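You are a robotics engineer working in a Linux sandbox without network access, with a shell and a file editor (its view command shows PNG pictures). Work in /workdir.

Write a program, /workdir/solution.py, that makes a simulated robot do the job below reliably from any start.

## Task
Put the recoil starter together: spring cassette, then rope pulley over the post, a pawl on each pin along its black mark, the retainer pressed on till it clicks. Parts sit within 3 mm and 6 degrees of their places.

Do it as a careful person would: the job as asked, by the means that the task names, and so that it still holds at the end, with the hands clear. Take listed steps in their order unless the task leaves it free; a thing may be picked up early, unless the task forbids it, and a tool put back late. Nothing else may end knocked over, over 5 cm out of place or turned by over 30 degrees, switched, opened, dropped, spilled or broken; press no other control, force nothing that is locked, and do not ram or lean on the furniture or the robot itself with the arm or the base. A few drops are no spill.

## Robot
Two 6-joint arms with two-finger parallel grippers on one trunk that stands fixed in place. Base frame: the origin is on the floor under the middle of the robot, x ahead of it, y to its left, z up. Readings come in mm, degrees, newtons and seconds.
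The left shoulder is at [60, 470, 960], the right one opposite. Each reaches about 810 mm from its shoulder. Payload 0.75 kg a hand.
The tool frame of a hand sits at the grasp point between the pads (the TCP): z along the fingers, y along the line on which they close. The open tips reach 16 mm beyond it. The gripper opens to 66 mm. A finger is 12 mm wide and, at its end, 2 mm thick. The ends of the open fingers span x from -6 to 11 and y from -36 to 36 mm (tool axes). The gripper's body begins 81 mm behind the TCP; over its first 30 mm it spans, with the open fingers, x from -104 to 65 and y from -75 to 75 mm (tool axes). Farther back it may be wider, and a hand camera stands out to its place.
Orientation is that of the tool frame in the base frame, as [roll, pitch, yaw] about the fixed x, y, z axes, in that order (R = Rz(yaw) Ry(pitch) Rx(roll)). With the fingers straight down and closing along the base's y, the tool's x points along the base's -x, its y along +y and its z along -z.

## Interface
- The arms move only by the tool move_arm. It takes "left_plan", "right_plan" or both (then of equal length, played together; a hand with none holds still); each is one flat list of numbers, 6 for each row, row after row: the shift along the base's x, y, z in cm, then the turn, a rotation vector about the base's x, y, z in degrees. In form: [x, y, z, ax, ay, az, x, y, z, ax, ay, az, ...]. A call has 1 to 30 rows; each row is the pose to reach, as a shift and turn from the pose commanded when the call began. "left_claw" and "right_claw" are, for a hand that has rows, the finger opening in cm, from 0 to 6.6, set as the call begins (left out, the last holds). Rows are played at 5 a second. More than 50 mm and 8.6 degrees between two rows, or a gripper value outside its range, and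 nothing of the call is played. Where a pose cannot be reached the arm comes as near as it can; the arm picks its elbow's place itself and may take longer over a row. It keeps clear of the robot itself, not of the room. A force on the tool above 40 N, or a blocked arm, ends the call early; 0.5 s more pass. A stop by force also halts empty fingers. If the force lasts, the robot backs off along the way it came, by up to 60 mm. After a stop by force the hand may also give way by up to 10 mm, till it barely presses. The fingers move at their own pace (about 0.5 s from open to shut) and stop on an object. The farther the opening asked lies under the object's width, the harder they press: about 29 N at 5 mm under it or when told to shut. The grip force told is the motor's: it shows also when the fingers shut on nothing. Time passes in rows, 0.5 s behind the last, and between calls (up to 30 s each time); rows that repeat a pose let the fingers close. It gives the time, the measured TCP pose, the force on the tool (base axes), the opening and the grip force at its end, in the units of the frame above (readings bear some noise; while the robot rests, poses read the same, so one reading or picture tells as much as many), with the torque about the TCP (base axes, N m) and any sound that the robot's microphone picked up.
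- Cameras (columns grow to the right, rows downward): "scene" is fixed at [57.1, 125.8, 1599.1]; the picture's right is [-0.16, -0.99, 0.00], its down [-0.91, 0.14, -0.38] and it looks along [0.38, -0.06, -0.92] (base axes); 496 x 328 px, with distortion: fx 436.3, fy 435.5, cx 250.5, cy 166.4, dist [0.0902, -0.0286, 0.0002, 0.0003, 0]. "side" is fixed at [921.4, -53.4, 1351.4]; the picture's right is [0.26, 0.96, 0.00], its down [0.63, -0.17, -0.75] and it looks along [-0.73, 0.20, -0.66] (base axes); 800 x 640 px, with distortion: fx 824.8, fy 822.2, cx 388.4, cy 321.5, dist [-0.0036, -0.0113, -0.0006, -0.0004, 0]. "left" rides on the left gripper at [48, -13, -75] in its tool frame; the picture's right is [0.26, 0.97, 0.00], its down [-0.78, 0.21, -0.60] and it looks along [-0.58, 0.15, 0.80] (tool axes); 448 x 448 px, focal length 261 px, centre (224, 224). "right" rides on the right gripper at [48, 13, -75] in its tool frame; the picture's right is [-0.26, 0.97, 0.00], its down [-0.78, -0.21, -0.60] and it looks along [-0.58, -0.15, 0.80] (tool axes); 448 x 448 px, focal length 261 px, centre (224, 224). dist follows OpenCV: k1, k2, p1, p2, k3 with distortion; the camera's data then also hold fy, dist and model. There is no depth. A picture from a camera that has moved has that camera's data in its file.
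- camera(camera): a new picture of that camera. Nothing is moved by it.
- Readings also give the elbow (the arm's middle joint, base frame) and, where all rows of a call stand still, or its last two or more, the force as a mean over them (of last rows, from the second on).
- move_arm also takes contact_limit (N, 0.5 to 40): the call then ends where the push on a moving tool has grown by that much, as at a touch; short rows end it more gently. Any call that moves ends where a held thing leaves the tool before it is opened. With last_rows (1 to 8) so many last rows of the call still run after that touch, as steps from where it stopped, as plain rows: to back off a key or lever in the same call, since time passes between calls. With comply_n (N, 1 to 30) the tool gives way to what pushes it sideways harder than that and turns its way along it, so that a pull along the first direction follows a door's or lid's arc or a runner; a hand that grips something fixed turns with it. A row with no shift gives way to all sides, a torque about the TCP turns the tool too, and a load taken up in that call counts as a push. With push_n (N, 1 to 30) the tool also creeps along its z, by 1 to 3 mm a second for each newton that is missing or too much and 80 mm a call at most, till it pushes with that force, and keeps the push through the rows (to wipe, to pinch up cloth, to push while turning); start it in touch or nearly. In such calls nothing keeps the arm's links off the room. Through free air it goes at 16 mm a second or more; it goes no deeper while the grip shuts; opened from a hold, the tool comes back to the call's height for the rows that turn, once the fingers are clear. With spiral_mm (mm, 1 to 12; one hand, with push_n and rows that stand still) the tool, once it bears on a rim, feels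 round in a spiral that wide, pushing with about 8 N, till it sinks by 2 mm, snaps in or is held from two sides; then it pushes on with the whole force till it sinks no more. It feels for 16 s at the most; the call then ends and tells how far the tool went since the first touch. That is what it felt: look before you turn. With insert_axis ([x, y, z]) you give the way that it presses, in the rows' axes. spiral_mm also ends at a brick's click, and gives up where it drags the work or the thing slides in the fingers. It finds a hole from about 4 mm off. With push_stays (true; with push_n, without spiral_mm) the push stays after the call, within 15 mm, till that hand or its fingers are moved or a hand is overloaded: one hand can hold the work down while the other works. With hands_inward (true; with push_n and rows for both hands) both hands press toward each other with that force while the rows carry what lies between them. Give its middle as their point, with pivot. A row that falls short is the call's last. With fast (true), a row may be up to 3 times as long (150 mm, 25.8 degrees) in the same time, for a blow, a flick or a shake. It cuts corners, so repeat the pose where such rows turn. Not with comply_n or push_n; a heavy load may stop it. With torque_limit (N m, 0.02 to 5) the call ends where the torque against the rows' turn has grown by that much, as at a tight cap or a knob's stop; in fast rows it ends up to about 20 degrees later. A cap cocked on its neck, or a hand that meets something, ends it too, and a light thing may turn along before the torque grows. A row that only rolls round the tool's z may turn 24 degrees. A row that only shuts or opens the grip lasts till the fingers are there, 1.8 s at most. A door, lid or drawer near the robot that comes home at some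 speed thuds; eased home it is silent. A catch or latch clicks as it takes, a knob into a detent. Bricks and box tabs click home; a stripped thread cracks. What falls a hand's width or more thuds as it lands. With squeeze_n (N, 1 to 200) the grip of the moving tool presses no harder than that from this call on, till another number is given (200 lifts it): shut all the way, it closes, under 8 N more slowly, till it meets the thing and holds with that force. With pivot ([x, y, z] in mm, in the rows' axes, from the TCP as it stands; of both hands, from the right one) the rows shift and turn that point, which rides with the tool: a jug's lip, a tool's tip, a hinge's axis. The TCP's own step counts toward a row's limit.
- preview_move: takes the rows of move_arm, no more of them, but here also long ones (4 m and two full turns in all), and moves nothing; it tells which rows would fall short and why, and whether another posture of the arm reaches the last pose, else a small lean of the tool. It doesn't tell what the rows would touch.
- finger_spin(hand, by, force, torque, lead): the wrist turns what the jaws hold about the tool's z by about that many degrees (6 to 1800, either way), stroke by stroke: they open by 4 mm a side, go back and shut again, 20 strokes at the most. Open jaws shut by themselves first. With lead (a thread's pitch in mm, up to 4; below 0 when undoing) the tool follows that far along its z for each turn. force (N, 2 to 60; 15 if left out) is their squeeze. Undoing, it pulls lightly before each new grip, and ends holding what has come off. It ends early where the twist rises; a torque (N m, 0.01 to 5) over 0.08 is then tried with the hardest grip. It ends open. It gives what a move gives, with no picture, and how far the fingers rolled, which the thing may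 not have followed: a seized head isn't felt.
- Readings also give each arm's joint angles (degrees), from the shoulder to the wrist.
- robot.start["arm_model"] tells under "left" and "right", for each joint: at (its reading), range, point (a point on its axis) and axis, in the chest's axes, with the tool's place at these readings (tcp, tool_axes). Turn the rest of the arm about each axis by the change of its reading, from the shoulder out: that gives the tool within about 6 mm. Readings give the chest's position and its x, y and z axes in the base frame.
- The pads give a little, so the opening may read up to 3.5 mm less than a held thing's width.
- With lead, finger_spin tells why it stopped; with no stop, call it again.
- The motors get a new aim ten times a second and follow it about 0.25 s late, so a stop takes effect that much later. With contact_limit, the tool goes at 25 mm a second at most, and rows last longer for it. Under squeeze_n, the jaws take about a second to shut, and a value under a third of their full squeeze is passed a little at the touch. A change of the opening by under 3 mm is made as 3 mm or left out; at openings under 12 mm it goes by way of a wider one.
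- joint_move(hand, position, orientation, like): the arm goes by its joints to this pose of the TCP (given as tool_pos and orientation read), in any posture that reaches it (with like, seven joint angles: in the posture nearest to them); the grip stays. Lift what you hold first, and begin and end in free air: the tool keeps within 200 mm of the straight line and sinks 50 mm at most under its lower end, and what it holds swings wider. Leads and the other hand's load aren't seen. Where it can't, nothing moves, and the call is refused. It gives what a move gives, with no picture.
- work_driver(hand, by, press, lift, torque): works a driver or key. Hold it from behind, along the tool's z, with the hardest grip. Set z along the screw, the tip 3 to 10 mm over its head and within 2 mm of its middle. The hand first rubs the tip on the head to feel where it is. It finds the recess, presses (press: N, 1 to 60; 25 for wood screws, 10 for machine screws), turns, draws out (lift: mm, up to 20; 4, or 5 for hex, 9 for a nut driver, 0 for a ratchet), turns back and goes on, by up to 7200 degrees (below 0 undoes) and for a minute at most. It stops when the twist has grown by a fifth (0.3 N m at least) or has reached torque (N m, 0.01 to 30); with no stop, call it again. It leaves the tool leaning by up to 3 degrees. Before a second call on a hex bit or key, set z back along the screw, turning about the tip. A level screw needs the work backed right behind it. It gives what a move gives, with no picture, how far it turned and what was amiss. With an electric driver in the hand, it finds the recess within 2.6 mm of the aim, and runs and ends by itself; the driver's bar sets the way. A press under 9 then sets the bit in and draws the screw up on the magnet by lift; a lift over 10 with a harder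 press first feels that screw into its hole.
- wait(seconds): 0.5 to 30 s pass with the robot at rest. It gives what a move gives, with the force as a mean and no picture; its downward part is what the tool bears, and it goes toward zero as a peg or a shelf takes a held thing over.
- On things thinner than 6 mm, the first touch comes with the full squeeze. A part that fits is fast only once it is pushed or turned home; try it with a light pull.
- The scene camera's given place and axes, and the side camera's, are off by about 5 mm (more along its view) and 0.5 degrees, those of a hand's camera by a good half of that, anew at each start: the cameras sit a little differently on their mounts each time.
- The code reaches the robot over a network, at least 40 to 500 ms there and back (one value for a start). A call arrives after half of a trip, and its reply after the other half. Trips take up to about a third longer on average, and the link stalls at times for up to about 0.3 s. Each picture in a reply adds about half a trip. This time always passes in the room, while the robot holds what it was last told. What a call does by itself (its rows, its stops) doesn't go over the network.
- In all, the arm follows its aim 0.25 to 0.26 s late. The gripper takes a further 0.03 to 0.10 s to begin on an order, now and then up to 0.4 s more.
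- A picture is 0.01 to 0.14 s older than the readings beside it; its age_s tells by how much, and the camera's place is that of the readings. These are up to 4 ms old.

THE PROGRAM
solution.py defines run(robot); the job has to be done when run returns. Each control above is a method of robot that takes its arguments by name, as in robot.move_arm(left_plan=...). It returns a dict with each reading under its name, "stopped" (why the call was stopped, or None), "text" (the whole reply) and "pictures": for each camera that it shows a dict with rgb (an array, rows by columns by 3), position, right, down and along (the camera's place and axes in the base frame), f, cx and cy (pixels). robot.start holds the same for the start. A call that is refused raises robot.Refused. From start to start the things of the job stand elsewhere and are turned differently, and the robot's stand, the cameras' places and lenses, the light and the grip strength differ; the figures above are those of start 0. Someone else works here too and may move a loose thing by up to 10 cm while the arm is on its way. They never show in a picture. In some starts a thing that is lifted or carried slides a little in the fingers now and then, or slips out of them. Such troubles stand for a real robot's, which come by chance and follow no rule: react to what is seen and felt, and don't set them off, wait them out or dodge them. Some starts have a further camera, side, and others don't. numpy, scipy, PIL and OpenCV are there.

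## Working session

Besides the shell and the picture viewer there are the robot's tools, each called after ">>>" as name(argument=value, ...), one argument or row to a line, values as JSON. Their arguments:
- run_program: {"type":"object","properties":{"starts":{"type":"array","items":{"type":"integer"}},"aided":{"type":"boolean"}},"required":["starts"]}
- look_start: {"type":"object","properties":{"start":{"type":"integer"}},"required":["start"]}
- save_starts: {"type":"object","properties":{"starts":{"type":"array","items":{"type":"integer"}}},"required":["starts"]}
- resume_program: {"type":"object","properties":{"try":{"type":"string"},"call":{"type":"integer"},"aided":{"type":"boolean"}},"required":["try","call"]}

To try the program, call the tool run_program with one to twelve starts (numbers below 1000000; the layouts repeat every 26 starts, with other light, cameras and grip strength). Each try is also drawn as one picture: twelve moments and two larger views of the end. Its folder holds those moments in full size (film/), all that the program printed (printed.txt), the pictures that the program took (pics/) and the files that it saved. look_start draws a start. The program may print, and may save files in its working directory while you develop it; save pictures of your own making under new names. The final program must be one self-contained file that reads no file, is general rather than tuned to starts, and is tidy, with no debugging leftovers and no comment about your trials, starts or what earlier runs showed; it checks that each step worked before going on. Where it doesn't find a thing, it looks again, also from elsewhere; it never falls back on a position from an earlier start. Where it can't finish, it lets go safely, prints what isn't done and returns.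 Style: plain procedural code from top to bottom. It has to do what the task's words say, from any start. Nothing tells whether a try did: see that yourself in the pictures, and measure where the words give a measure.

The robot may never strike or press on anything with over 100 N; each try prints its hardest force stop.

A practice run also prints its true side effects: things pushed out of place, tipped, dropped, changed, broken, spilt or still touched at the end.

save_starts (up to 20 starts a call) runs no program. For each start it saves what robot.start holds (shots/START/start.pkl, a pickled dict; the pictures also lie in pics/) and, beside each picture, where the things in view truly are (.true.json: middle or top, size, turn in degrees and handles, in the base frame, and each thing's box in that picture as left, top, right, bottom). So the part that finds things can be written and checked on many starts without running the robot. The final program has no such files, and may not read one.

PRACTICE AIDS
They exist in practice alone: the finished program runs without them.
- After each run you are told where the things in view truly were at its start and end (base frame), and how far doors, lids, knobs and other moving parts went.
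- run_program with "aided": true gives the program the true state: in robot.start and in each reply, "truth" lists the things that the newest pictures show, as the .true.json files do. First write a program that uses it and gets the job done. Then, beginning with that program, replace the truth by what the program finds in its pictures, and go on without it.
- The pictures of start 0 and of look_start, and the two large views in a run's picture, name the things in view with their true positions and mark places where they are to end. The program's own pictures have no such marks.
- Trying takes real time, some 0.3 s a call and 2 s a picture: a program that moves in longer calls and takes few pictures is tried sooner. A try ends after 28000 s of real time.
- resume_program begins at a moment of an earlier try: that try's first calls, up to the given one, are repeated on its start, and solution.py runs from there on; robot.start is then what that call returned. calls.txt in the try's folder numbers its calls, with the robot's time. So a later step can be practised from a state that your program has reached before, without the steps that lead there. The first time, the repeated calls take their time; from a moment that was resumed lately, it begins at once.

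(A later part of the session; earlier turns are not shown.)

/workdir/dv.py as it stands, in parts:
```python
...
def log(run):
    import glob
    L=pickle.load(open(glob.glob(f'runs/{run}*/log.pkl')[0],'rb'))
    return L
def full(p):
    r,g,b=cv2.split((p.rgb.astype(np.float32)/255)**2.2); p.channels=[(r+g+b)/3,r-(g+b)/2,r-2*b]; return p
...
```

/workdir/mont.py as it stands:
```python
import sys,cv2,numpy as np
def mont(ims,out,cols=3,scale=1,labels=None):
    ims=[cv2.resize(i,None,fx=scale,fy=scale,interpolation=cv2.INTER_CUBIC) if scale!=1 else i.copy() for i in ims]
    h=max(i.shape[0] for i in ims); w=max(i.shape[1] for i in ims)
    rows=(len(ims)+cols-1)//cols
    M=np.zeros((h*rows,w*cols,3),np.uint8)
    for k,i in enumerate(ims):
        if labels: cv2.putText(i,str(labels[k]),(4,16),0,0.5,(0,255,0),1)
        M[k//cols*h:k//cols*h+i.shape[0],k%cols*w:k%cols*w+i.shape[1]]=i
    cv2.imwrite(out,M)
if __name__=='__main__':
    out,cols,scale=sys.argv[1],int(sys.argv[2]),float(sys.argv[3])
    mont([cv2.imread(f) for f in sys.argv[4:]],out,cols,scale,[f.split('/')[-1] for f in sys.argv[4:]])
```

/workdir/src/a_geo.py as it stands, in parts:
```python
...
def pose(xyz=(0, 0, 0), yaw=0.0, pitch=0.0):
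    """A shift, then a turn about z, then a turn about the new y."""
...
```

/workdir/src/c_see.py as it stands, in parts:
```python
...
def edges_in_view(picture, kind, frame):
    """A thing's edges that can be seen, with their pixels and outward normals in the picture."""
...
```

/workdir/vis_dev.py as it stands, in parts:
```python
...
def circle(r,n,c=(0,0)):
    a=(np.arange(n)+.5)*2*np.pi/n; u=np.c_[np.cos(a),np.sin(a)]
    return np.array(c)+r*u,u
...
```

```bash
cd /workdir && sed -n 1,75p runs/056_start185/notes.txt | tr -s ' ' | cut -c1-200; sed -n 30,55p runs/056_start185/calls.txt | cut -c1-250
```

```text
INSTALL cassette call 0
 way 0 152.79 2
 way 0 153.8 2
 clutter bottle [598. 152.] 0.96
 clutter funnel [616. 22.] 0.83
 clutter carton [ 556. -136.] 1.44
 survey pulley [(np.float32(1.1605444), array([254., 38.]))]
 survey retainer [(np.float32(1.3448348), array([ 430., -226.]))]
 survey cassette [(np.float32(1.0), array([452., 58.]))]
 survey pawl [(np.float32(1.1845124), array([402., 138.]))]
 survey pawl [(np.float32(1.136581), array([378., 82.]))]
 way 0 56.37 2
 [0 cal t=24.2]
 housing q 0.91 [-8.7 14.19 -5.27 3.45 1.43 0.33]
mount 0.94 [-0.75 0.81 0.55 0.21 0.12 -0.19]
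view 1 [-0. -0.02 -0.02 3.65 -1.25 -0.7 ] [395.62 -75.07 698.56] -176.14 misfit 0.09 base [0. 0. 3.44] -0.0
 way 0 11.86 2
 [1 cal t=29.7]
 housing q 0.88 [58.04 12.48 0.24 -0.21 0.25 -2.24]
mount 1.0 [-0.75 0.81 0.51 0.21 0.12 -0.2 ]
view 1 [ 0. -0.01 -0.01 3.73 -0.85 -0.32] [337.33 -92.12 698.87] -178.85 misfit 0.06 base [0. 0. 3.13] 0.0
 way 0 6.99 2
 [2 cal t=39.0]
 housing q 0.91 [31.54 15.69 -0.84 0.31 -0.64 -0.67]
mount 1.0 [-0.75 0.81 0.52 0.22 0.12 -0.2 ]
view 1 [ 0. -0.03 -0.03 3.25 -1.42 -0.31] [ 309.67 -106.82 698.16] -179.32 misfit 0.07 base [0. 0. 3.84] -0.0
 way 0 7.03 2
 [3 cal t=44.7]
 housing q 0.9 [-3.26 0.26 1.09 0.2 0.43 0.13]
mount 1.0 [-0.75 0.81 0.52 0.22 0.12 -0.2 ]
view 2 [-0. -0.19 -0.15 3.22 -0.85 -2.6 ] [ 310.36 -106.12 700.49] -176.9 misfit 1.27 base [0. 0. 1.51] -0.0
 way 0 2.0 2
 [4 cal t=47.6]
 housing q 0.91 [ 0.36 -0.31 -0.44 0.13 0. -0.05]
mount 1.0 [-0.75 0.81 0.53 0.22 0.12 -0.2 ]
view 3 [ 0. -0.13 -0.14 3.25 -0.92 -2.17] [ 310.3 -105.98 699.93] -177.34 misfit 1.48 base [0. 0. 2.07] -0.0
 way 0 2.76 2
 [5 cal t=53.1]
 housing q 0.93 [0.27 0.33 0.39 0.16 0. 0.1 ]
mount 1.0 [-0.75 0.81 0.53 0.22 0.11 -0.2 ]
view 4 [ 0. -0.16 -0.13 3.33 -0.91 -2.24] [ 310.11 -105.94 700.35] -177.29 misfit 1.38 base [0. 0. 1.65] -0.0
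 way 0 31.6 2
 clutter bottle [598. 154.] 0.96
 clutter funnel [616. 24.] 0.83
 clutter carton [ 556. -134.] 1.44
 survey pulley [(np.float32(1.1661005), array([254., 40.]))]
 survey retainer [(np.float32(1.3407708), array([ 430., -224.]))]
 survey cassette [(np.float32(1.0), array([452., 60.]))]
 survey pawl [(np.float32(1.2096059), array([402., 138.]))]
 survey pawl [(np.float32(1.1394426), array([378., 84.]))]
 way 0 10.45 2
 [6 cal t=76.6]
 housing q 0.89 [ 2.68 10.92 -0.83 0.13 1.49 -5.2 ]
mount 0.99 [ 1.84 -0.32 -6.32 -0.05 0.07 0.32]
view 1 [-0. 0.01 0.01 -1.29 0.74 0.22] [ 300.38 -116.47 693.97] 177.86 misfit 0.03 base [ 9.72 10.53 8.03] 4.85
 way 0 2.0 2
 [7 cal t=80.5]
 housing q 0.9 [-5.71 -0.14 0.01 -0.58 0.76 -0.08]
mount 1.0 [ 1.85 -0.32 -6.33 -0.02 0.06 0.34]
view 2 [ 0. -0.08 -0.02 -1.81 0.45 -3.83] [ 305.42 -115.6 694.6 ] -178.0 misfit 0.54 base [4.68 9.65 7.4 ] 0.72
 way 1 1.61 3
 [8 cal t=86.5]
 housing q 0.91 [-0.73 -0.16 0.58 -0.08 0.2 -0.04]
mount 1.0 [ 1.84 -0.32 -6.32 -0.03 0.07 0.33]
view 3 [-0. -0.06 -0.02 -1.81 0.57 -4.14] [ 305.66 -115.31 694.72] -177.73 misfit 0.84 base [4.44 9.37 7.28] 0.44
 way 0 6.0 2
 [9 cal t=90.1]
 housing q 0.91 [ 0.05 -0.37 -0.16 -0.02 -0.04 -0.03]
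mount 1.0 [ 1.85 -0.32 -6.33 -0.04 0.07 0.33]
view 4 [ 0. -0.14 -0.07 -1.8 0.68 -4.2 ] [ 305.76 -115.26 695.56] -177.7 misfit 0.97 base [4.35 9.32 6.44] 0.41
 way 0 8.19 2
 [10 see_cassette t=94.2]
 sight cassette [464. 60.] 0.95 0.78 [459.83 59.93 705.47] 0.01
PLAN cassette 4.24 left tilt 20 w 54.4 seat [0. 0.] [-46.84 52.92 76.01 2.75 30.61 2.04]
 way 0 26.2 2
30 90.1 s move_arm
31 90.3 s camera
32 94.2 s move_arm
33 94.4 s camera
34 96.5 s move_arm
35 99.4 s move_arm
36 99.6 s camera
37 102.6 s move_arm
38 102.8 s camera
39 105.4 s move_arm
40 106.3 s move_arm
41 107.3 s move_arm
42 108.2 s move_arm
43 109.1 s move_arm
44 110.0 s move_arm
45 110.9 s move_arm
46 111.8 s move_arm
47 112.7 s move_arm
48 113.6 s move_arm
49 114.9 s move_arm
50 115.9 s joint_move
51 117.2 s move_arm
52 120.0 s move_arm
53 123.2 s move_arm
54 123.3 s camera
55 125.5 s move_arm
```

View /workdir/runs/056_start185/film.png

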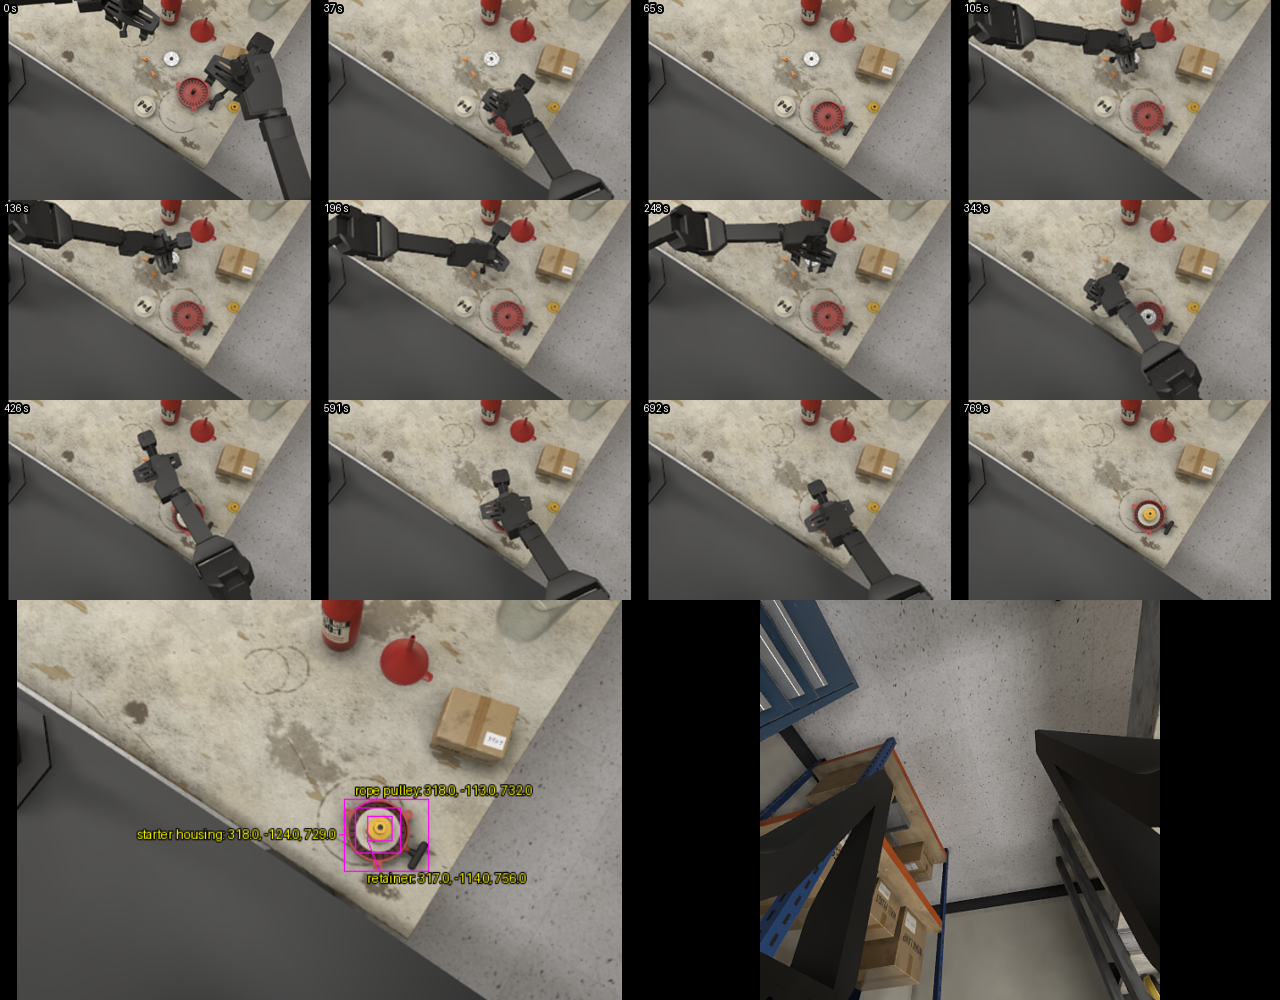

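```bash
cd /workdir && sed -n 75,160p runs/056_start185/notes.txt | tr -s ' ' | cut -c1-200; cat v3.py dv.py
```

```text
 way 0 26.2 2
 [11 over_cassette t=99.4]
 over 0.68 [ 0.27 0.14 0.53 -0.24 -0.19 0.03] 4.0
 [12 over_cassette t=102.6]
 over 0.57 [ 2.73 -1.63 -5.05 0.39 -0.98 -0.02] -1.05
 UNSETTLED [-0.61 0.74 -2.77 -0.06 0.38 0.45]
 z 1.77 [ 0.63 -0.71 4.77] [-15.1, 18.7, 30.4] 65.8
 HEARD 49 114.9 ['stopped in row 1 (left hand): the force on the tool passed its limit at 40 N (the readings are from after the stop); the commanded pose is now the measured one']

PRINT Trouble: the left arm was stopped: stopped in row 1 (left hand): the force on the tool passed its limit at 40 N (the readings are from after the stop); the commanded pose is now the measured one
INSTALL cassette call 52
 way 0 13.55 2
 [13 see_cassette t=123.2]
 sight cassette [462. 60.] 0.98 0.81 [459.61 59.84 705.43] 0.0
PLAN cassette 4.61 left tilt 25 w 54.4 seat [0. 0.] [-46.92 51.14 81.57 3.47 21.83 1.28]
 way 0 29.94 2
 [14 over_cassette t=128.6]
 over 0.67 [ 0.4 0.5 0.69 -0.24 -0.19 0.03] 4.11
 [15 over_cassette t=131.9]
 over 0.6 [ 4.33 -1.69 -5.64 -0.62 -1.15 -0.03] -1.52
 UNSETTLED [-1.5 1.45 -3.71 0.67 0.14 -0.24]
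 z 2.71 [ 1.5 -1.35 5.61] [-14.2, 14.5, 28.0] 66.0
 z -0.29 [ 1.7 -1.25 5.51] [-15.0, 14.8, 30.4] 66.0
 HEARD 71 144.8 ['stopped in row 1 (left hand): the force on the tool passed its limit at 40 N (the readings are from after the stop); the commanded pose is now the measured one']

PRINT Trouble: the left arm was stopped: stopped in row 1 (left hand): the force on the tool passed its limit at 40 N (the readings are from after the stop); the commanded pose is now the measured one
INSTALL cassette call 74
 way 0 5.75 2
 [16 see_cassette t=155.0]
 sight cassette [458. 58.] 0.78 0.77 [460.06 60.01 705.64] -0.0
PLAN cassette 4.48 left tilt 20 w 54.4 seat [0. 0.] [-44.81 53.28 75.19 -7.98 32.12 27.15]
 way 0 5.26 2
 [17 over_cassette t=161.3]
 over 0.74 [-0.28 0.15 0.18 -0.23 -0.17 0.03] 3.81
 [18 over_cassette t=164.7]
 over 0.55 [ 3.95 -1.32 -4.49 -0.22 1.21 0.01] -0.68
 HEARD 90 174.9 ['stopped in row 1 (left hand): the force on the tool passed its limit at 42 N (the readings are from after the stop); the commanded pose is now the measured one']

PRINT Trouble: the left arm was stopped: stopped in row 1 (left hand): the force on the tool passed its limit at 42 N (the readings are from after the stop); the commanded pose is now the measured one
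INSTALL cassette call 93
 way 0 9.01 2
 [19 see_cassette t=184.1]
 sight cassette [458. 58.] 0.78 0.74 [460.18 59.94 705.75] -0.0
PLAN cassette 5.27 left tilt 20 w 54.4 seat [0. 0.] [-52.01 57.03 67.07 23.86 44.86 -61.5 ]
 way 0 11.29 1
 [20 over_cassette t=192.9]
 over 0.9 [-0.96 -0.82 -0.95 -0.32 -0.13 -0.01] 2.8
 [21 over_cassette t=196.2]
 over 0.86 [ 0.3 0.88 0.08 -0.34 -0.16 -0. ] 2.88
 z 0.0 [-0.3 -0.17 0.15] [-6.6, 8.7, 4.3] 66.0
 grip at [ 0.32 -0.42 -0.34 -0.4 -0.08 -0.39]
 shut 55.0 [-0.43 1.09 -0.65 -0.01 -0.01 -0.35]
 shut 55.0 [-0.33 1.09 -0.65 -0.01 -0.01 -0.35]
 width 55.0
 HEARD 107 207.4 ['stopped in row 9 (left hand): the held thing left the tool; the commanded pose is now the measured one']

PRINT Trouble: the left arm was stopped: stopped in row 9 (left hand): the held thing left the tool; the commanded pose is now the measured one.
INSTALL cassette call 110
 way 0 32.87 2
 [22 see_cassette t=215.9]
 sight cassette [464. 58.] 1.0 0.82 [462.65 55.79 705.31] -0.0
PLAN cassette 5.37 left tilt 25 w 54.4 seat [0. 0.] [-46.98 51.91 79.91 3.47 22.73 1.24]
 way 0 30.06 2
 [23 over_cassette t=223.0]
 over 0.57 [ 1.56 -1.38 -3.73 -0.95 0.72 -0.02] -0.42
 [24 over_cassette t=226.4]
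 over 0.56 [ 2.6 0.75 -0.76 -0.73 -0.54 -0.02] -1.18
 UNSETTLED [-1.32 0.41 -3.18 0.45 -0.2 0.08]
 HEARD 128 237.6 ['stopped in row 1 (left hand): the force on the tool passed its limit at 40 N (the readings are from after the stop); the commanded pose is now the measured one']

PRINT Trouble: the left arm was stopped: stopped in row 1 (left hand): the force on the tool passed its limit at 40 N (the readings are from after the stop); the commanded pose is now the measured one
INSTALL cassette call 131
 way 0 20.49 2
 [25 see_cassette t=247.8]
 sight cassette [464. 56.] 1.0 0.78 [462.61 55.65 705.55] -0.0
PLAN cassette 5.22 left tilt 20 w 54.4 seat [0. 0.] [-46.94 53.74 74.22 2.78 31.58 1.93]
 way 0 29.83 1
 [26 over_cassette t=254.3]
 over 0.68 [ 0.29 0.59 0.1 -0.23 -0.26 0.04] 3.65
 [27 over_cassette t=257.7]
 over 0.55 [ 3.77 -0.04 -3.55 0.9 0.84 0.03] 0.1
 z 0.75 [ 1.22 -0.87 3.75] [-6.8, 8.3, 12.6] 65.5
 z -2.25 [ 1.32 -0.77 3.75] [-5.7, 6.0, 14.4] 65.5
 z -5.25 [ 1.3 -0.79 3.66] [-6.1, 6.4, 16.6] 65.8
 grip at [-2.69 1.59 -4.58 0.52 0.46 0.24]
 shut 53.1 [-2.54 3.19 -4.8 0.87 0.51 0.21]
from dv import *
L=log(sys.argv[1]); ims=[]
for i in [int(a) for a in sys.argv[2].split(',')]:
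    name,side,p,tool,op,prior=L[i][:6]
    im=(255*(p.rgb[:,:,::-1]/255)**.8).astype(np.uint8).copy()
    cv2.putText(im,f'{i} {name} {op}',(5,15),0,.5,(0,255,255),1); ims.append(im)
mont(ims,'pics/m.png',3)
import sys,pickle,cv2,numpy as np
import solution as s
from solution import *
from mont import mont
from builtins import print
np.set_printoptions(precision=2,suppress=True,linewidth=200)
def log(run):
    import glob
    L=pickle.load(open(glob.glob(f'runs/{run}*/log.pkl')[0],'rb'))
    return L
def full(p):
    r,g,b=cv2.split((p.rgb.astype(np.float32)/255)**2.2); p.channels=[(r+g+b)/3,r-(g+b)/2,r-2*b]; return p
def crop(p,items,centre=None,half=70,z=4,gam=.8):
    im=cv2.resize((255*(p.rgb[:,:,::-1]/255)**gam).astype(np.uint8),None,fx=z,fy=z,interpolation=cv2.INTER_CUBIC)
    for (kind,T),col in zip(items,[(0,255,0),(255,0,255),(255,255,0),(0,0,255)]):
        for u in edges_in_view(p,kind,T)[1]: cv2.circle(im,tuple(np.round(((u+.5)*z-.5)*16).astype(int)),16,col,-1,cv2.LINE_AA,4)
    c=project(p,items[0][1],[0,0,5]) if centre is None else centre
    x,y=np.clip(np.round(c).astype(int),half,448-half)
    return im[(y-half)*z:(y+half)*z,(x-half)*z:(x+half)*z].copy()
```

```bash
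cd /workdir && cat src/f_look.py; cat src/z_dev.py
```

```text
# ------------------------------------------------------------------ keeping track of things

ON_BENCH, ASKEW = doubts(10, 10, 1.0, 0.7, 0.7, 10), doubts(10, 10, 10, 12, 12, 12)
ALL_YAWS = {"housing": range(-6, 9, 3), "pulley": range(-90, 90, 9), "pawl": range(-180, 180, 12)}
NEAR_YAWS = {"housing": range(-6, 9, 3), "pulley": range(-12, 13, 6), "pawl": range(-18, 19, 6)}
RADIUS = {"housing": 66, "cassette": 28, "pulley": 39, "pawl": 15, "retainer": 21}
CLUTTER = {"bottle": [(42, 194)], "funnel": [(50, 25), (34, 55), (14, 102)], "carton": [(60, 72)]}

# the share of a thing's edges that a picture has to confirm: where it is expected, and anywhere else
SEEN, CLEAR = 0.55, {"cassette": 0.72, "pulley": 0.75, "pawl": 0.8, "retainer": 0.68}


def new_world(robot):
    """Each thing has a pose, if known. A seated part also has its base and its place on that."""
    things = [SimpleNamespace(kind=kind, pose=None, base=None, place=None, measured=False, home=None)
              for kind in ("housing", "cassette", "pulley", "pawl", "pawl", "retainer")]
    return SimpleNamespace(robot=robot, arms=[new_arm(robot, side) for side in SHOULDER], things=things,
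                           cameras=[name for name in ("scene", "side") if name in robot.start["pictures"]],
                           housing=things[0], pulley=things[2], clutter=np.zeros((0, 5)), misses=[], stands=[],
                           failures=0, chance=np.random.default_rng(0))


def loose(world, kind):
    held = [arm.grasp.thing for arm in world.arms if arm.grasp]
    return [thing for thing in world.things
            if thing.kind == kind and thing.base is None and all(thing is not other for other in held)]


def seated(world, kind=None):
    return [thing for thing in world.things if thing.base is not None and kind in (None, thing.kind)]


def seats(world, kind):
    """Where a part may go: its base, and its place on that."""
    if kind != "pawl":
        return [(world.housing, pose((0, 0, SEAT[kind]), yaw)) for yaw in range(0, 360, 15)]
    taken = [pawl.place for pawl in seated(world, "pawl")]
    return [(world.pulley, pin) for pin in PINS if all(apart(pin, place) > 10 for place in taken)]


def pin_of(pawl):
    return min(PINS, key=lambda pin: apart(pin, pawl.place))


def off_mark(pawl):
    return yaw_of(inv(pin_of(pawl)) @ pawl.place)


def lies_flat(frame):
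    return lean_of(frame) < 5 and abs(frame[2, 3] - BENCH_HEIGHT) < 4


def place_housing(world, frame):
    """Note the housing's pose, and with it those of the parts on it."""
    world.housing.pose, world.housing.measured = frame, True
    for thing in seated(world):
        thing.pose = thing.base.pose @ thing.place


def distance(arm, spot):
    return norm(spot[:2] - SHOULDER[arm.side][:2])


def handiest_arm(world, spot):
    return min(world.arms, key=lambda arm: distance(arm, spot) - 90 * arm.calibrated)


def use(world, arm):
    """Get the other arm out of the way, and this one calibrated."""
    if not arm.calibrated:
        calibrate(world, arm)
    for other in world.arms:
        if other is not arm:
            park(world, other)


def sweep(world):
    """Pictures of the hands' cameras from high over the bench."""
    pictures = []
    for arm in world.arms:
        out = np.sign(SHOULDER[arm.side][1])
        for x, y, yaw in ((300, 330, -40), (330, 150, -30), (440, 150, -30), (440, 150, -110)):
            travel(world, arm, pose((x, out * y, 960), out * yaw, 190))
            pictures.append(hand_picture(arm))
        park(world, arm)
    return pictures


def survey(world, thorough=False):
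    """Find the housing, the clutter and the loose parts from afar, with the arms out of the way."""
    for arm in world.arms:
        park(world, arm)
    fixed = [prepare(world.robot.camera(camera=name)["pictures"][name]) for name in world.cameras]
    pictures = fixed + (sweep(world) if thorough else [])
    housing = world.housing
    sightings = [(picture, spot) for picture in pictures
                 for _, spot in peaks(likeness(picture, "housing"), 100, 0.95, 1)]
    if not sightings:
        if thorough:
            raise Failure("the housing is not to be seen")
        return survey(world, True)
    picture, spot = sightings[0]
    if not (housing.measured and norm(spot - housing.pose[:2, 3]) < 28):
        place_housing(world, pose((*spot, BENCH_HEIGHT), handle_yaw(picture, spot)))
        housing.measured = False
    for picture, spot in sightings:
        if norm(housing.pose[:2, 3] - spot) < 45:
            picture.camera = pose((*housing.pose[:2, 3] - spot, 0)) @ picture.camera

    free = within(housing.pose[:2, 3], 430) & ~within(housing.pose[:2, 3], 72)
    votes = [clutter_likeness(behind(picture, ("housing", housing.pose))) for picture in fixed]
    world.clutter, apart_from = np.zeros((0, 5)), ~within(housing.pose[:2, 3], 95)
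    for name, shape in CLUTTER.items():
        for _, spot in peaks(sum(vote[name] for vote in votes) * apart_from, 100, 0.15, 2 if name == "carton" else 1):
            solids = [(*spot, radius, BENCH_HEIGHT + top, -np.inf) for radius, top in shape]
            world.clutter = np.vstack([world.clutter, solids])
            apart_from &= ~within(spot, 100)
            free &= ~within(spot, 45)
            note(' clutter', name, spot, _)

    for kind in ("pulley", "retainer", "cassette", "pawl"):
        scores = np.max([likeness(picture, kind) * (0.75 if k else 1) for k, picture in enumerate(pictures)], 0)
        for missed, spot in world.misses:
            scores[within(spot, 22)] *= 0.6 if missed == kind else 1
        for thing in loose(world, kind):
            found = peaks(scores * free, 25, 0.1, 1)
            note(' survey', kind, found)
            thing.pose, thing.measured = pose((*found[0][1], BENCH_HEIGHT)) if found else None, False
            if found:
                free &= ~within(found[0][1], RADIUS[kind] + 5)


def viewpoint(world, arm, spot, turn=0, back=55, height=85):
    """An easy pose from which the arm's camera sees a spot. turn is counted from the
    direction in which the arm reaches out to the spot."""
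    yaw = bearing(spot - SHOULDER[arm.side][:2]) + turn
    points, solids, options = hand_points(WIDE_OPEN), cylinders(world.things), []
    for aside, tilt, farther in product(range(-150, 180, 30), range(-30, 40, 10), (0, 40, 80, 130, 190)):
        place = spot - (back + farther) * heading(yaw + aside)
        tool = pose((*place, BENCH_HEIGHT + height + 0.45 * farther), yaw + aside, 180 - tilt)
        _, down, depth = carry_points(inv(tool @ arm.mount), (*spot, BENCH_HEIGHT))
        price = strain(arm, tool) / 3 + (aside / 45) ** 2 + farther / 40 + 12 * (down / depth - 0.1) ** 2
        if price < np.inf and -0.5 < down / depth < 0.6:
            options.append((price, tool))
    for _, tool in sorted(options, key=lambda option: option[0]):
        if clearance(world, tool, points, solids) > 14:
            return tool
    raise Failure(f"the {arm.side} camera cannot get a view of {np.round(spot)}")


def look_at(world, arm, spot, *view):
    travel(world, arm, viewpoint(world, arm, spot, *view))
    if arm.opening < WIDE_OPEN - 1:
        set_opening(arm, WIDE_OPEN)
    return hand_picture(arm)


def sight_housing(world, picture, doubt, rises=(0,)):
    """The housing's pose in a picture, or None. It is sought where it was, then farther off."""
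    known = world.housing.pose

    def near(guess, span):
        parts = [(thing.kind, guess @ inv(known) @ thing.pose) for thing in seated(world)]
        return wide_fit(behind(picture, *parts), "housing", guess, span, doubt, NEAR_YAWS["housing"])

    best = near(known, 14)
    if best[1] < 0.7:
        for _, spot in peaks(likeness(picture, "housing") * within(known[:2, 3], 170), 60, 0.3, 2):
            for rise in rises:
                best = best_fit([best, near(pose((*spot, known[2, 3] + rise), yaw_of(known)), 14)])
    if apart(best[0], known) > 2:
        best = near(best[0], 1.2)
    note('  housing q', best[1], to_vector(inv(known) @ best[0]) if best[1] else '')
    return best[0] if best[1] > SEEN else None


def solve_arm(arm, mount, views):
    """Fit the arm's joint offsets, its camera's mount and the housing's pose to its views,
    each of them joint angles and the housing's pose in the camera. Gives that pose and the misfit."""
    spread = np.array([0.2, 0.4, 0.4, 3, 3, 3, 0.5, 0.5, 0.7, 0.3, 0.3, 0.3])
    first = level(forward(arm.side, views[0][0]) @ mount @ views[0][1])

    def errors(x):
        camera, housing, result = mount @ from_vector(x[6:12]), first @ pose(x[12:15], x[15]), []
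        for q, seen in views:
            error = to_vector(inv(housing) @ forward(arm.side, q + x[:6]) @ camera @ seen)
            error[5] = between_vents(error[5])
            result += [*error / (0.3, 0.3, 0.4, 0.15, 0.15, 0.15) * 190 / norm(seen[:3, 3])]
        return np.r_[result, x[:12] / spread]

    solution = least_squares(errors, np.zeros(16))
    arm.offsets, arm.mount = solution.x[:6], mount @ from_vector(solution.x[6:12])
    return first @ pose(solution.x[12:15], solution.x[15]), np.abs(solution.fun[:-12]).max()


def between_vents(angle):
    """The housing looks the same every 15 degrees."""
    return (angle + 7.5) % 15 - 7.5


def calibrate(world, arm):
    """Learn how the hand truly stands, from views of the housing from several sides."""
    for other in world.arms:
        if other is not arm:
            park(world, other)
    pictures, views = [], []
    known = world.housing.pose if world.housing.measured else None
    for view in [(0, 85, 130), (65, 60, 100), (-65, 60, 100), (0, 45, 90)] * 3:
        picture = look_at(world, arm, world.housing.pose[:2, 3], *view)
        keep('cal', arm, picture)
        pictures.append(picture)
        seen = sight_housing(world, picture, doubts(20, 20, 20, 4, 4, 10), (0, -9, 9))
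        if seen is None:
            survey(world)
            continue
        mount, quality = find_mount(arm, pictures[-4:])
        mount = mount if quality > 0.6 else arm.given_mount
        views.append((arm.joints, inv(picture.camera) @ seen))
        housing, misfit = solve_arm(arm, mount, views)
        if misfit > 4:
            views = views[-1:]
            housing, misfit = solve_arm(arm, mount, views)
        agreed = pose((*housing[:2, 3], BENCH_HEIGHT), yaw_of(housing))
        if known is not None and apart(known, housing) < 35:
            agreed = pose(known[:3, 3], yaw_of(housing) + between_vents(yaw_of(known) - yaw_of(housing)))
        arm.base = agreed @ inv(housing)
        place_housing(world, agreed @ pose(yaw=15 * round(wrap(yaw_of(world.housing.pose) - yaw_of(agreed)) / 15)))
        note('view', len(views), arm.offsets, housing[:3, 3], yaw_of(housing), 'misfit', misfit, 'base', agreed[:3, 3] - housing[:3, 3], yaw_of(arm.base))
        if len(views) >= 4 and quality > 0.6:
            arm.calibrated = True
            return
    raise Failure(f"the {arm.side} camera has not seen the housing well enough")


def find_housing(world):
    """Find the housing from afar, measure it from near by, and survey the bench from it."""
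    survey(world)
    arm = handiest_arm(world, world.housing.pose[:2, 3])
    if arm.calibrated:
        picture = look_at(world, arm, world.housing.pose[:2, 3], 0, 85, 130)
        seen = sight_housing(world, picture, doubts(20, 20, 2, 1, 1, 10))
        if seen is None:
            raise Failure("the housing is not where it was")
        place_housing(world, level(seen))
    else:
        calibrate(world, arm)
    survey(world)


def at_height(picture, frame, height):
    """An upright frame, slid along the line of sight to its known height."""
    sight = frame[:3, 3] - picture.camera[:3, 3]
    return pose(sight * (height - frame[2, 3]) / sight[2]) @ frame


def sight_pawl(picture, guess, span, yaws):
    """The pose of a pawl that sits on its pin, or None. Its head alone does not show how it is turned,
    so a turn has to be borne out by clearly more edges."""
    def merit(found, quality):
        turn = yaw_of(inv(guess) @ found)
        return quality * len(edges_in_view(picture, "pawl", found)[0]) * max(0.8, 1 - (turn / 25) ** 2)

    fits = [fit(picture, "pawl", candidate, doubts(2, 2, 1, 0.7, 0.7, 8))
            for candidate in search(picture, "pawl", guess, span, yaws) + search(picture, "pawl", guess, span)[:1]]
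    found, quality = max(fits, key=lambda seen: merit(*seen))
    note('  pawl on pin', quality, to_vector(inv(guess) @ found))
    return at_height(picture, level(found, 9), guess[2, 3]) if quality > SEEN + 0.1 else None


def turned_to(frame, sightings):
    """The pulley's frame, turned so that its pins lie under the pawls that were seen."""
    turns = [wrap(bearing((inv(frame) @ found)[:, 3]) - bearing(pin_of(pawl)[:, 3])) for pawl, found in sightings]
    note('  by pawl', np.array(turns))
    return frame @ pose(yaw=np.mean(turns or [0]))


def sight_assembly(world, picture):
    """Measure the housing and what is on it; the pulley turns freely, and so do the pawls.
    Gives the pawls that were seen."""
    housing = sight_housing(world, picture, doubts(8, 8, 1, 0.5, 0.5, 5))
    if housing is None:
        world.housing.measured = False
        raise Failure("the housing is not where it was")
    place_housing(world, level(housing, 46))
    pulley, pawls = world.pulley, seated(world, "pawl")
    if pulley.base is None:
        return []
    picture, sightings = behind(picture, ("post", world.housing.pose)), []
    for pawl in pawls:
        found = sight_pawl(picture, pawl.pose, 4.8, range(-30, 31, 6))
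        if found is not None:
            sightings.append((pawl, found))
            pawl.pose = found
    guess = turned_to(pulley.pose, sightings)
    view, doubt = behind(picture, *[("pawl", pawl.pose) for pawl in pawls]), doubts(1, 1, 0.7, 0.5, 0.5, 8)
    found, quality = wide_fit(view, "pulley", guess, 1.2, doubt, (0,) if pawls else range(-24, 25, 3))
    if not sightings and quality < 0.8:
        spun = wide_fit(view, "pulley", guess, 1.2, doubt, range(-90, 90, 3))
        note('  pulley spun', spun[1], to_vector(inv(guess) @ spun[0]))
        found, quality = spun if spun[1] > quality + 0.1 else (found, quality)
    note('  pulley q', quality, to_vector(inv(guess) @ found))
    found = at_height(picture, level(found, 23), guess[2, 3]) if quality > SEEN else guess
    if len(sightings) == 2:
        found = turned_to(found, sightings)
    note('  pulley off', to_vector(inv(world.housing.pose) @ found)[:2], [np.round((inv(pin_of(pawl)) @ inv(found) @ frame)[:2, 3], 2) for pawl, frame in sightings])
    pulley.place = inv(world.housing.pose) @ found
    for pawl, frame in sightings:
        pawl.place = inv(found) @ frame
    place_housing(world, world.housing.pose)
    return [pawl for pawl, _ in sightings]


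def sight_seated(world, picture, thing, base, place):
    """Whether a picture shows a part at this seat; if so, it counts as seated from now on."""
    target = pose((base.pose @ place)[:3, 3], yaw_of(thing.pose))
    if thing.kind == "pawl":
        picture = behind(picture, ("post", world.housing.pose))
    found, quality = wide_fit(picture, thing.kind, target, 4, doubts(3, 3, 2, 1.5, 1.5, 8),
                              ALL_YAWS.get(thing.kind, (0,)))
    error = to_vector(inv(target) @ found)
    note('  CHECK', thing.kind, quality, error)
    if quality < CLEAR[thing.kind] - 0.1 or norm(error[:3]) > 2.7 or norm(error[3:5]) > 4:
        return False
    thing.pose = at_height(picture, level(found), target[2, 3])
    thing.base, thing.place = base, inv(base.pose) @ thing.pose
    return True


def share_shown(picture, kind, frame):
    """How much of a thing the picture shows; 1 if it is nearly all."""
    eye = (inv(frame) @ picture.camera)[:3, 3]
    return min(1, len(edges_in_view(picture, kind, frame)[0]) / len(visible_edges(kind, eye)) / 0.8)


def sight_askew(picture, kind, spot, rise):
    """Fit a part that does not lie flat on the bench: a pawl that stands on its flank, or anything
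    that lies on or against something, along the line of sight to a spot so far over the bench."""
    middle = {"cassette": 8, "pulley": 22, "pawl": 5, "retainer": 5}[kind]
    point, fits = np.r_[spot, BENCH_HEIGHT + rise + middle], []
    sight = picture.camera[:3, 3] - point
    for yaw, face in product(range(0, 360, 12), FACES if kind == "pawl" and not rise else ()):
        frame = pose((*spot, BENCH_HEIGHT), yaw) @ ON_FLANK @ face
        if frame[:3, 2] @ sight > 0.17 * norm(sight):
            found, quality = fit(picture, kind, frame, ON_BENCH @ np.kron(np.eye(2), frame[:3, :3]), (10, 6, 4, 2, 1.5))
            fits.append((found, quality + 0.1))
    cones = [(0, 360), (22, 60)] + [(48, 36)] * (kind != "pulley") + [(85, 30)] * (kind == "pawl")
    for (lean, step), height in product(cones, (-6, 8) if rise else (0, 16, 32)):
        for way in range(0, 360, step):
            frame = pose(point + sight * height / sight[2], way, lean) @ pose((0, 0, -middle), -way)
            if frame[:3, 2] @ sight > 0.3 * norm(sight):
                found, quality = wide_fit(picture, kind, frame, 10, ASKEW, ALL_YAWS.get(kind, (0,)))
                sunk = BENCH_HEIGHT - 2 - carry_points(found, EDGES[kind][:, :3])[:, 2].min()
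                fits.append((found, quality - 0.03 * max(0, sunk)))
    return best_fit([(found, quality * share_shown(picture, kind, found)) for found, quality in fits])


def sight_loose(world, picture, kind, near):
    """The part of a kind, not yet noted as seated, that a picture shows nearest to a spot, or None.
    It may have fallen onto its seat, or anywhere on the assembly."""
    def nearest(frame):
        return min(loose(world, kind), key=lambda thing: 100 if thing.pose is None else apart(thing.pose, frame))

    by_housing = norm(near - world.housing.pose[:2, 3]) < 75
    if by_housing and attempt(sight_assembly, world, picture):
        thing = nearest(world.housing.pose)
        if kind != "retainer" and thing.pose is not None and any(
                sight_seated(world, picture, thing, *seat) for seat in seats(world, kind)[:2]):
            return thing
    picture = behind(picture, *[(kind, thing.pose) for thing in seated(world, kind)])
    scores = likeness(picture, kind) * within(near, 140)
    for thing in world.things[1:]:
        if thing.measured and thing.base is None and thing.kind != kind:
            scores[within(thing.pose[:2, 3], RADIUS[thing.kind] / 2)] = 0
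    leads = [(0, *peak) for peak in sorted(peaks(scores, 22, 0.4, 3), key=lambda peak: norm(peak[1] - near))]
    for rise in (46, 24) if by_housing else ():
        scores = likeness(picture, kind, rise) * within(world.housing.pose[:2, 3], 60)
        leads += [(rise, *peak) for peak in peaks(scores, 22, 0.5, 1)]
    for rise, score, spot in leads + [(0, 0, near)]:
        found, quality = wide_fit(picture, kind, pose((*spot, BENCH_HEIGHT)), 12, ON_BENCH, ALL_YAWS.get(kind, (0,)))
        note('  sight', kind, spot, rise, score, quality, found[:3, 3], yaw_of(found))
        if quality < CLEAR[kind] and score > 0.5:
            found, quality = sight_askew(picture, kind, spot, rise)
            note('  ASKEW', quality, found[:3, 3], 'lean', lean_of(found), 'r', apart(found, world.housing.pose))
        if quality >= CLEAR[kind]:
            thing = nearest(found)
            thing.pose, thing.measured = level(found) if lies_flat(found) else found, True
            return thing
    return None


def find(world, kind):
    """A part of this kind, with its pose measured from near by. If it is not where it
    was thought to be, the bench is surveyed anew and the assembly is searched too."""
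    for count in range(5):
        known = sorted((thing for thing in loose(world, kind) if thing.pose is not None),
                       key=lambda thing: (thing.home is None, apart(thing.pose, world.housing.pose)))
        known = known[world.failures // 2 % len(known):][:1] if known else []
        if known and known[0].measured:
            return known[0]
        for spot in [thing.pose[:2, 3] for thing in known + [world.housing] * (count % 2)]:
            arm = handiest_arm(world, spot)
            use(world, arm)
            for turn in np.roll((0, 60, -60), world.failures // 2):
                picture = look_at(world, arm, spot, turn)
                keep('see_' + kind, arm, picture)
                thing = sight_loose(world, picture, kind, spot)
                if thing:
                    return thing
            world.misses.append((kind, spot))
        survey(world, thorough=count % 2 == 1)
    raise Failure(f"the {kind} is not to be found")




import pickle, time, traceback, os
np.set_printoptions(precision=2, suppress=True, linewidth=200)
LOG, NOTES, T0 = [], [], time.time()
def note(*a):
    NOTES.append(' '.join(str(np.round(x, 2) if isinstance(x, (float, np.floating, np.ndarray)) else x) for x in a))
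note.moves = []
def keep(name, arm, picture):
    LOG.append((name, arm.side, SimpleNamespace(**{k: v for k, v in vars(picture).items() if k != 'channels'}), tool_of(arm), arm.opening, arm.grasp and arm.grasp.prior, snap(WORLD[0])))
    note(f'  [{len(LOG) - 1} {name} t={arm.reply["time"]}]')
def snap(world):
    robot = world.robot
    world.robot = None
    for arm in world.arms: arm.robot = None; arm.reply = {k: v for k, v in arm.reply.items() if k != 'pictures'}
    data = pickle.dumps(world)
    world.robot = robot
    for arm in world.arms: arm.robot = robot
    return data
class Counted:
    def __init__(self, robot): self._r, self.n = robot, 0
    def __getattr__(self, name):
        value = getattr(self._r, name)
        if name in ('start', 'Refused'): return value
        def call(**k):
            self.n += 1
            reply = value(**k)
            heard = [l for l in reply['text'].split('\n') if l.startswith(('heard', 'stopped'))]
            if heard: note('   HEARD', self.n, reply.get('time'), heard)
            return reply
        return call
_run, _print, _new_world, _install, WORLD = run, print, new_world, install, []
def print(*a):
    note('PRINT', *a); _print(str(a[0])[:110])
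def new_world(robot):
    if robot.start['time'] > 1:
        path = open('/workdir/resume.txt').read().strip()
        world = pickle.load(open('/workdir/runs/' + path, 'rb')); world.robot = robot
        robot.n = int(path.split('_')[-1][:-4])
        for arm in world.arms: arm.robot = robot
        if world.clutter.shape[1] == 4: world.clutter = np.c_[world.clutter, [-np.inf] * len(world.clutter)]
    else:
        world = _new_world(robot)
    WORLD.append(world)
    return world
def install(world, kind):
    open(f'w_{kind}_{world.robot.n}.pkl', 'wb').write(snap(world))
    note('INSTALL', kind, 'call', world.robot.n)
    if kind == 'pawl' and DROPS.get('edge') and world.failures == 0: on_edge(world, DROPS['edge'].pop(0))
    if kind == 'pawl' and DROPS.get('grips'): return try_grips(world)
    _install(world, kind)
def try_grips(world):
    while DROPS['grips']:
        risk, tilt = DROPS['grips'].pop(0)
        thing = find(world, 'pawl')
        arm = handiest_arm(world, thing.pose[:2, 3]); use(world, arm); thing = find(world, 'pawl')
        world.failures = 0
        grip = min([g for g in grips('pawl', False) if abs(g.risk - risk) < 0.05], key=lambda g: min(pick_price(world, arm, thing, g), 999) + abs(g.tilt - tilt))
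        note('TRY', grip.risk, grip.tilt, yaw_of(grip.pose), pick_price(world, arm, thing, grip))
        take(world, arm, thing, grip)
        note('RESULT', to_vector(grip.shut @ arm.grasp.pose))
        solids = cylinders(others(world, thing))
        nxt = DROPS['grips'][0] if DROPS['grips'] else (risk, tilt)
        nexts = [g for g in grips('pawl', False) if abs(g.risk - nxt[0]) < 0.05 and g.tilt == nxt[1]]
        spots = sorted(free_spots(world, thing), key=lambda s: abs(distance(arm, s) - (470 + 4 * max(nxt[1], 0))))[:8]
        frame = min([pose((*s, BENCH_HEIGHT), y) for s in spots for y in range(0, 360, 15)], key=lambda f: cost(world, arm, f @ inv(arm.grasp.pose), HAND_POINTS, solids) + min(cost(world, arm, f @ g.pose, HAND_POINTS, solids) for g in nexts) + 2 * world.chance.random())
        put_down(world, arm, frame)
    world.failures = 99; raise Failure('experiment over')
def on_edge(world, yaw):
    thing = find(world, 'pawl')
    arm = handiest_arm(world, thing.pose[:2, 3]); use(world, arm); thing = find(world, 'pawl')
    grip = min([g for g in grips('pawl', False) if g.width > 20 and g.tilt == -35], key=lambda g: pick_price(world, arm, thing, g))
    take(world, arm, thing, grip)
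    def at(spot, y):
        tool = pose((0, 0, 0), y, 180 - 45)
        return pose(np.r_[spot, BENCH_HEIGHT + 6] - carry_points(tool @ arm.grasp.pose, (7.7, 0, 4.5))) @ tool
    solids = cylinders(others(world, thing))
    tool = min([at(s, y) for s in free_spots(world, thing) for y in range(0, 360, 20)], key=lambda t: cost(world, arm, t, HAND_POINTS, solids) + yaw * world.chance.random())
    held = tool @ arm.grasp.pose; spot = held[:2, 3]
    note('DROP edge', spot, lean_of(held))
    put_down(world, arm, tool @ arm.grasp.pose)
    thing.pose = pose((*spot, BENCH_HEIGHT))
    open(f'w_edge_{world.robot.n}.pkl', 'wb').write(snap(world))
DROPS = eval(open('/workdir/drops.txt').read() or '{}')
_insert = insert
def insert(world, arm, base, place):
    thing = arm.grasp.thing
    if not DROPS.get(thing.kind): return _insert(world, arm, base, place)
    r, way, height, side = DROPS[thing.kind].pop(0)
    tool = base.pose @ place @ inv(arm.grasp.pose)
    if r is None: spot = min(free_spots(world, thing), key=lambda s: abs(distance(arm, s) - 450) + 0.2 * norm(s - thing.home[:2, 3]))
    else: spot = world.housing.pose[:2, 3] + r * heading(way + yaw_of(base.pose @ place))
    tools = [pose(yaw=yaw) @ tool @ from_vector((0, 0, 0, side, 0, 0)) for yaw in ((0,) if r is not None else range(0, 360, 15))]
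    tools = [pose(np.r_[spot, BENCH_HEIGHT + height] - (t @ arm.grasp.pose)[:3, 3]) @ t for t in tools]
    tool = min(tools, key=lambda t: cost(world, arm, t, HAND_POINTS, cylinders(others(world, thing))))
    travel(world, arm, tool)
    note('DROP', thing.kind, r, way, height, side, 'call', world.robot.n)
    set_opening(arm, min(66, arm.opening + 16))
    arm.robot.wait(seconds=1.0)
    keep('drop_' + thing.kind, arm, hand_picture(arm))
    world.failures = 0
    raise Failure('dropped for practice')
def run(robot):
    try:
        _run(Counted(robot))
    except Exception:
        note(traceback.format_exc()); raise
    finally:
        note('real', time.time() - T0, 'cpu', time.process_time())
        pickle.dump(LOG, open('log.pkl', 'wb')); pickle.dump(note.moves, open('moves.pkl', 'wb')); open('notes.txt', 'w').write('\n'.join(NOTES) + '\n')
```

```bash
cd /workdir && cat > _t.py <<'E'
from dv import *
L=log('056_start185'); ims=[]
for i in (11,12,15,20,21,27):
    name,side,p,tool,op,prior=L[i][:6]
    full(p)
    w=pickle.loads(L[i+1][6]) if i in (11,20) else None
    T=pose((459.8,59.9,705.5),0)
    im=cv2.resize((255*(p.rgb[:,:,::-1]/255)**.8).astype(np.uint8),None,fx=1.2,fy=1.2)
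    for u in edges_in_view(p,'cassette',T)[1]: cv2.circle(im,tuple(np.round(((u+.5)*1.2-.5)*16).astype(int)),12,(0,255,0),-1,cv2.LINE_AA,4)
    cv2.putText(im,f'{i} {name} {op}',(5,15),0,.5,(0,255,255),1); ims.append(im)
mont(ims,'pics/m.png',3)
E
python _t.py; grep -n BENCH_HEIGHT src/a_geo.py; grep -h "truly" runs/056_start185/*.txt | head
```

```text
(no output)
```

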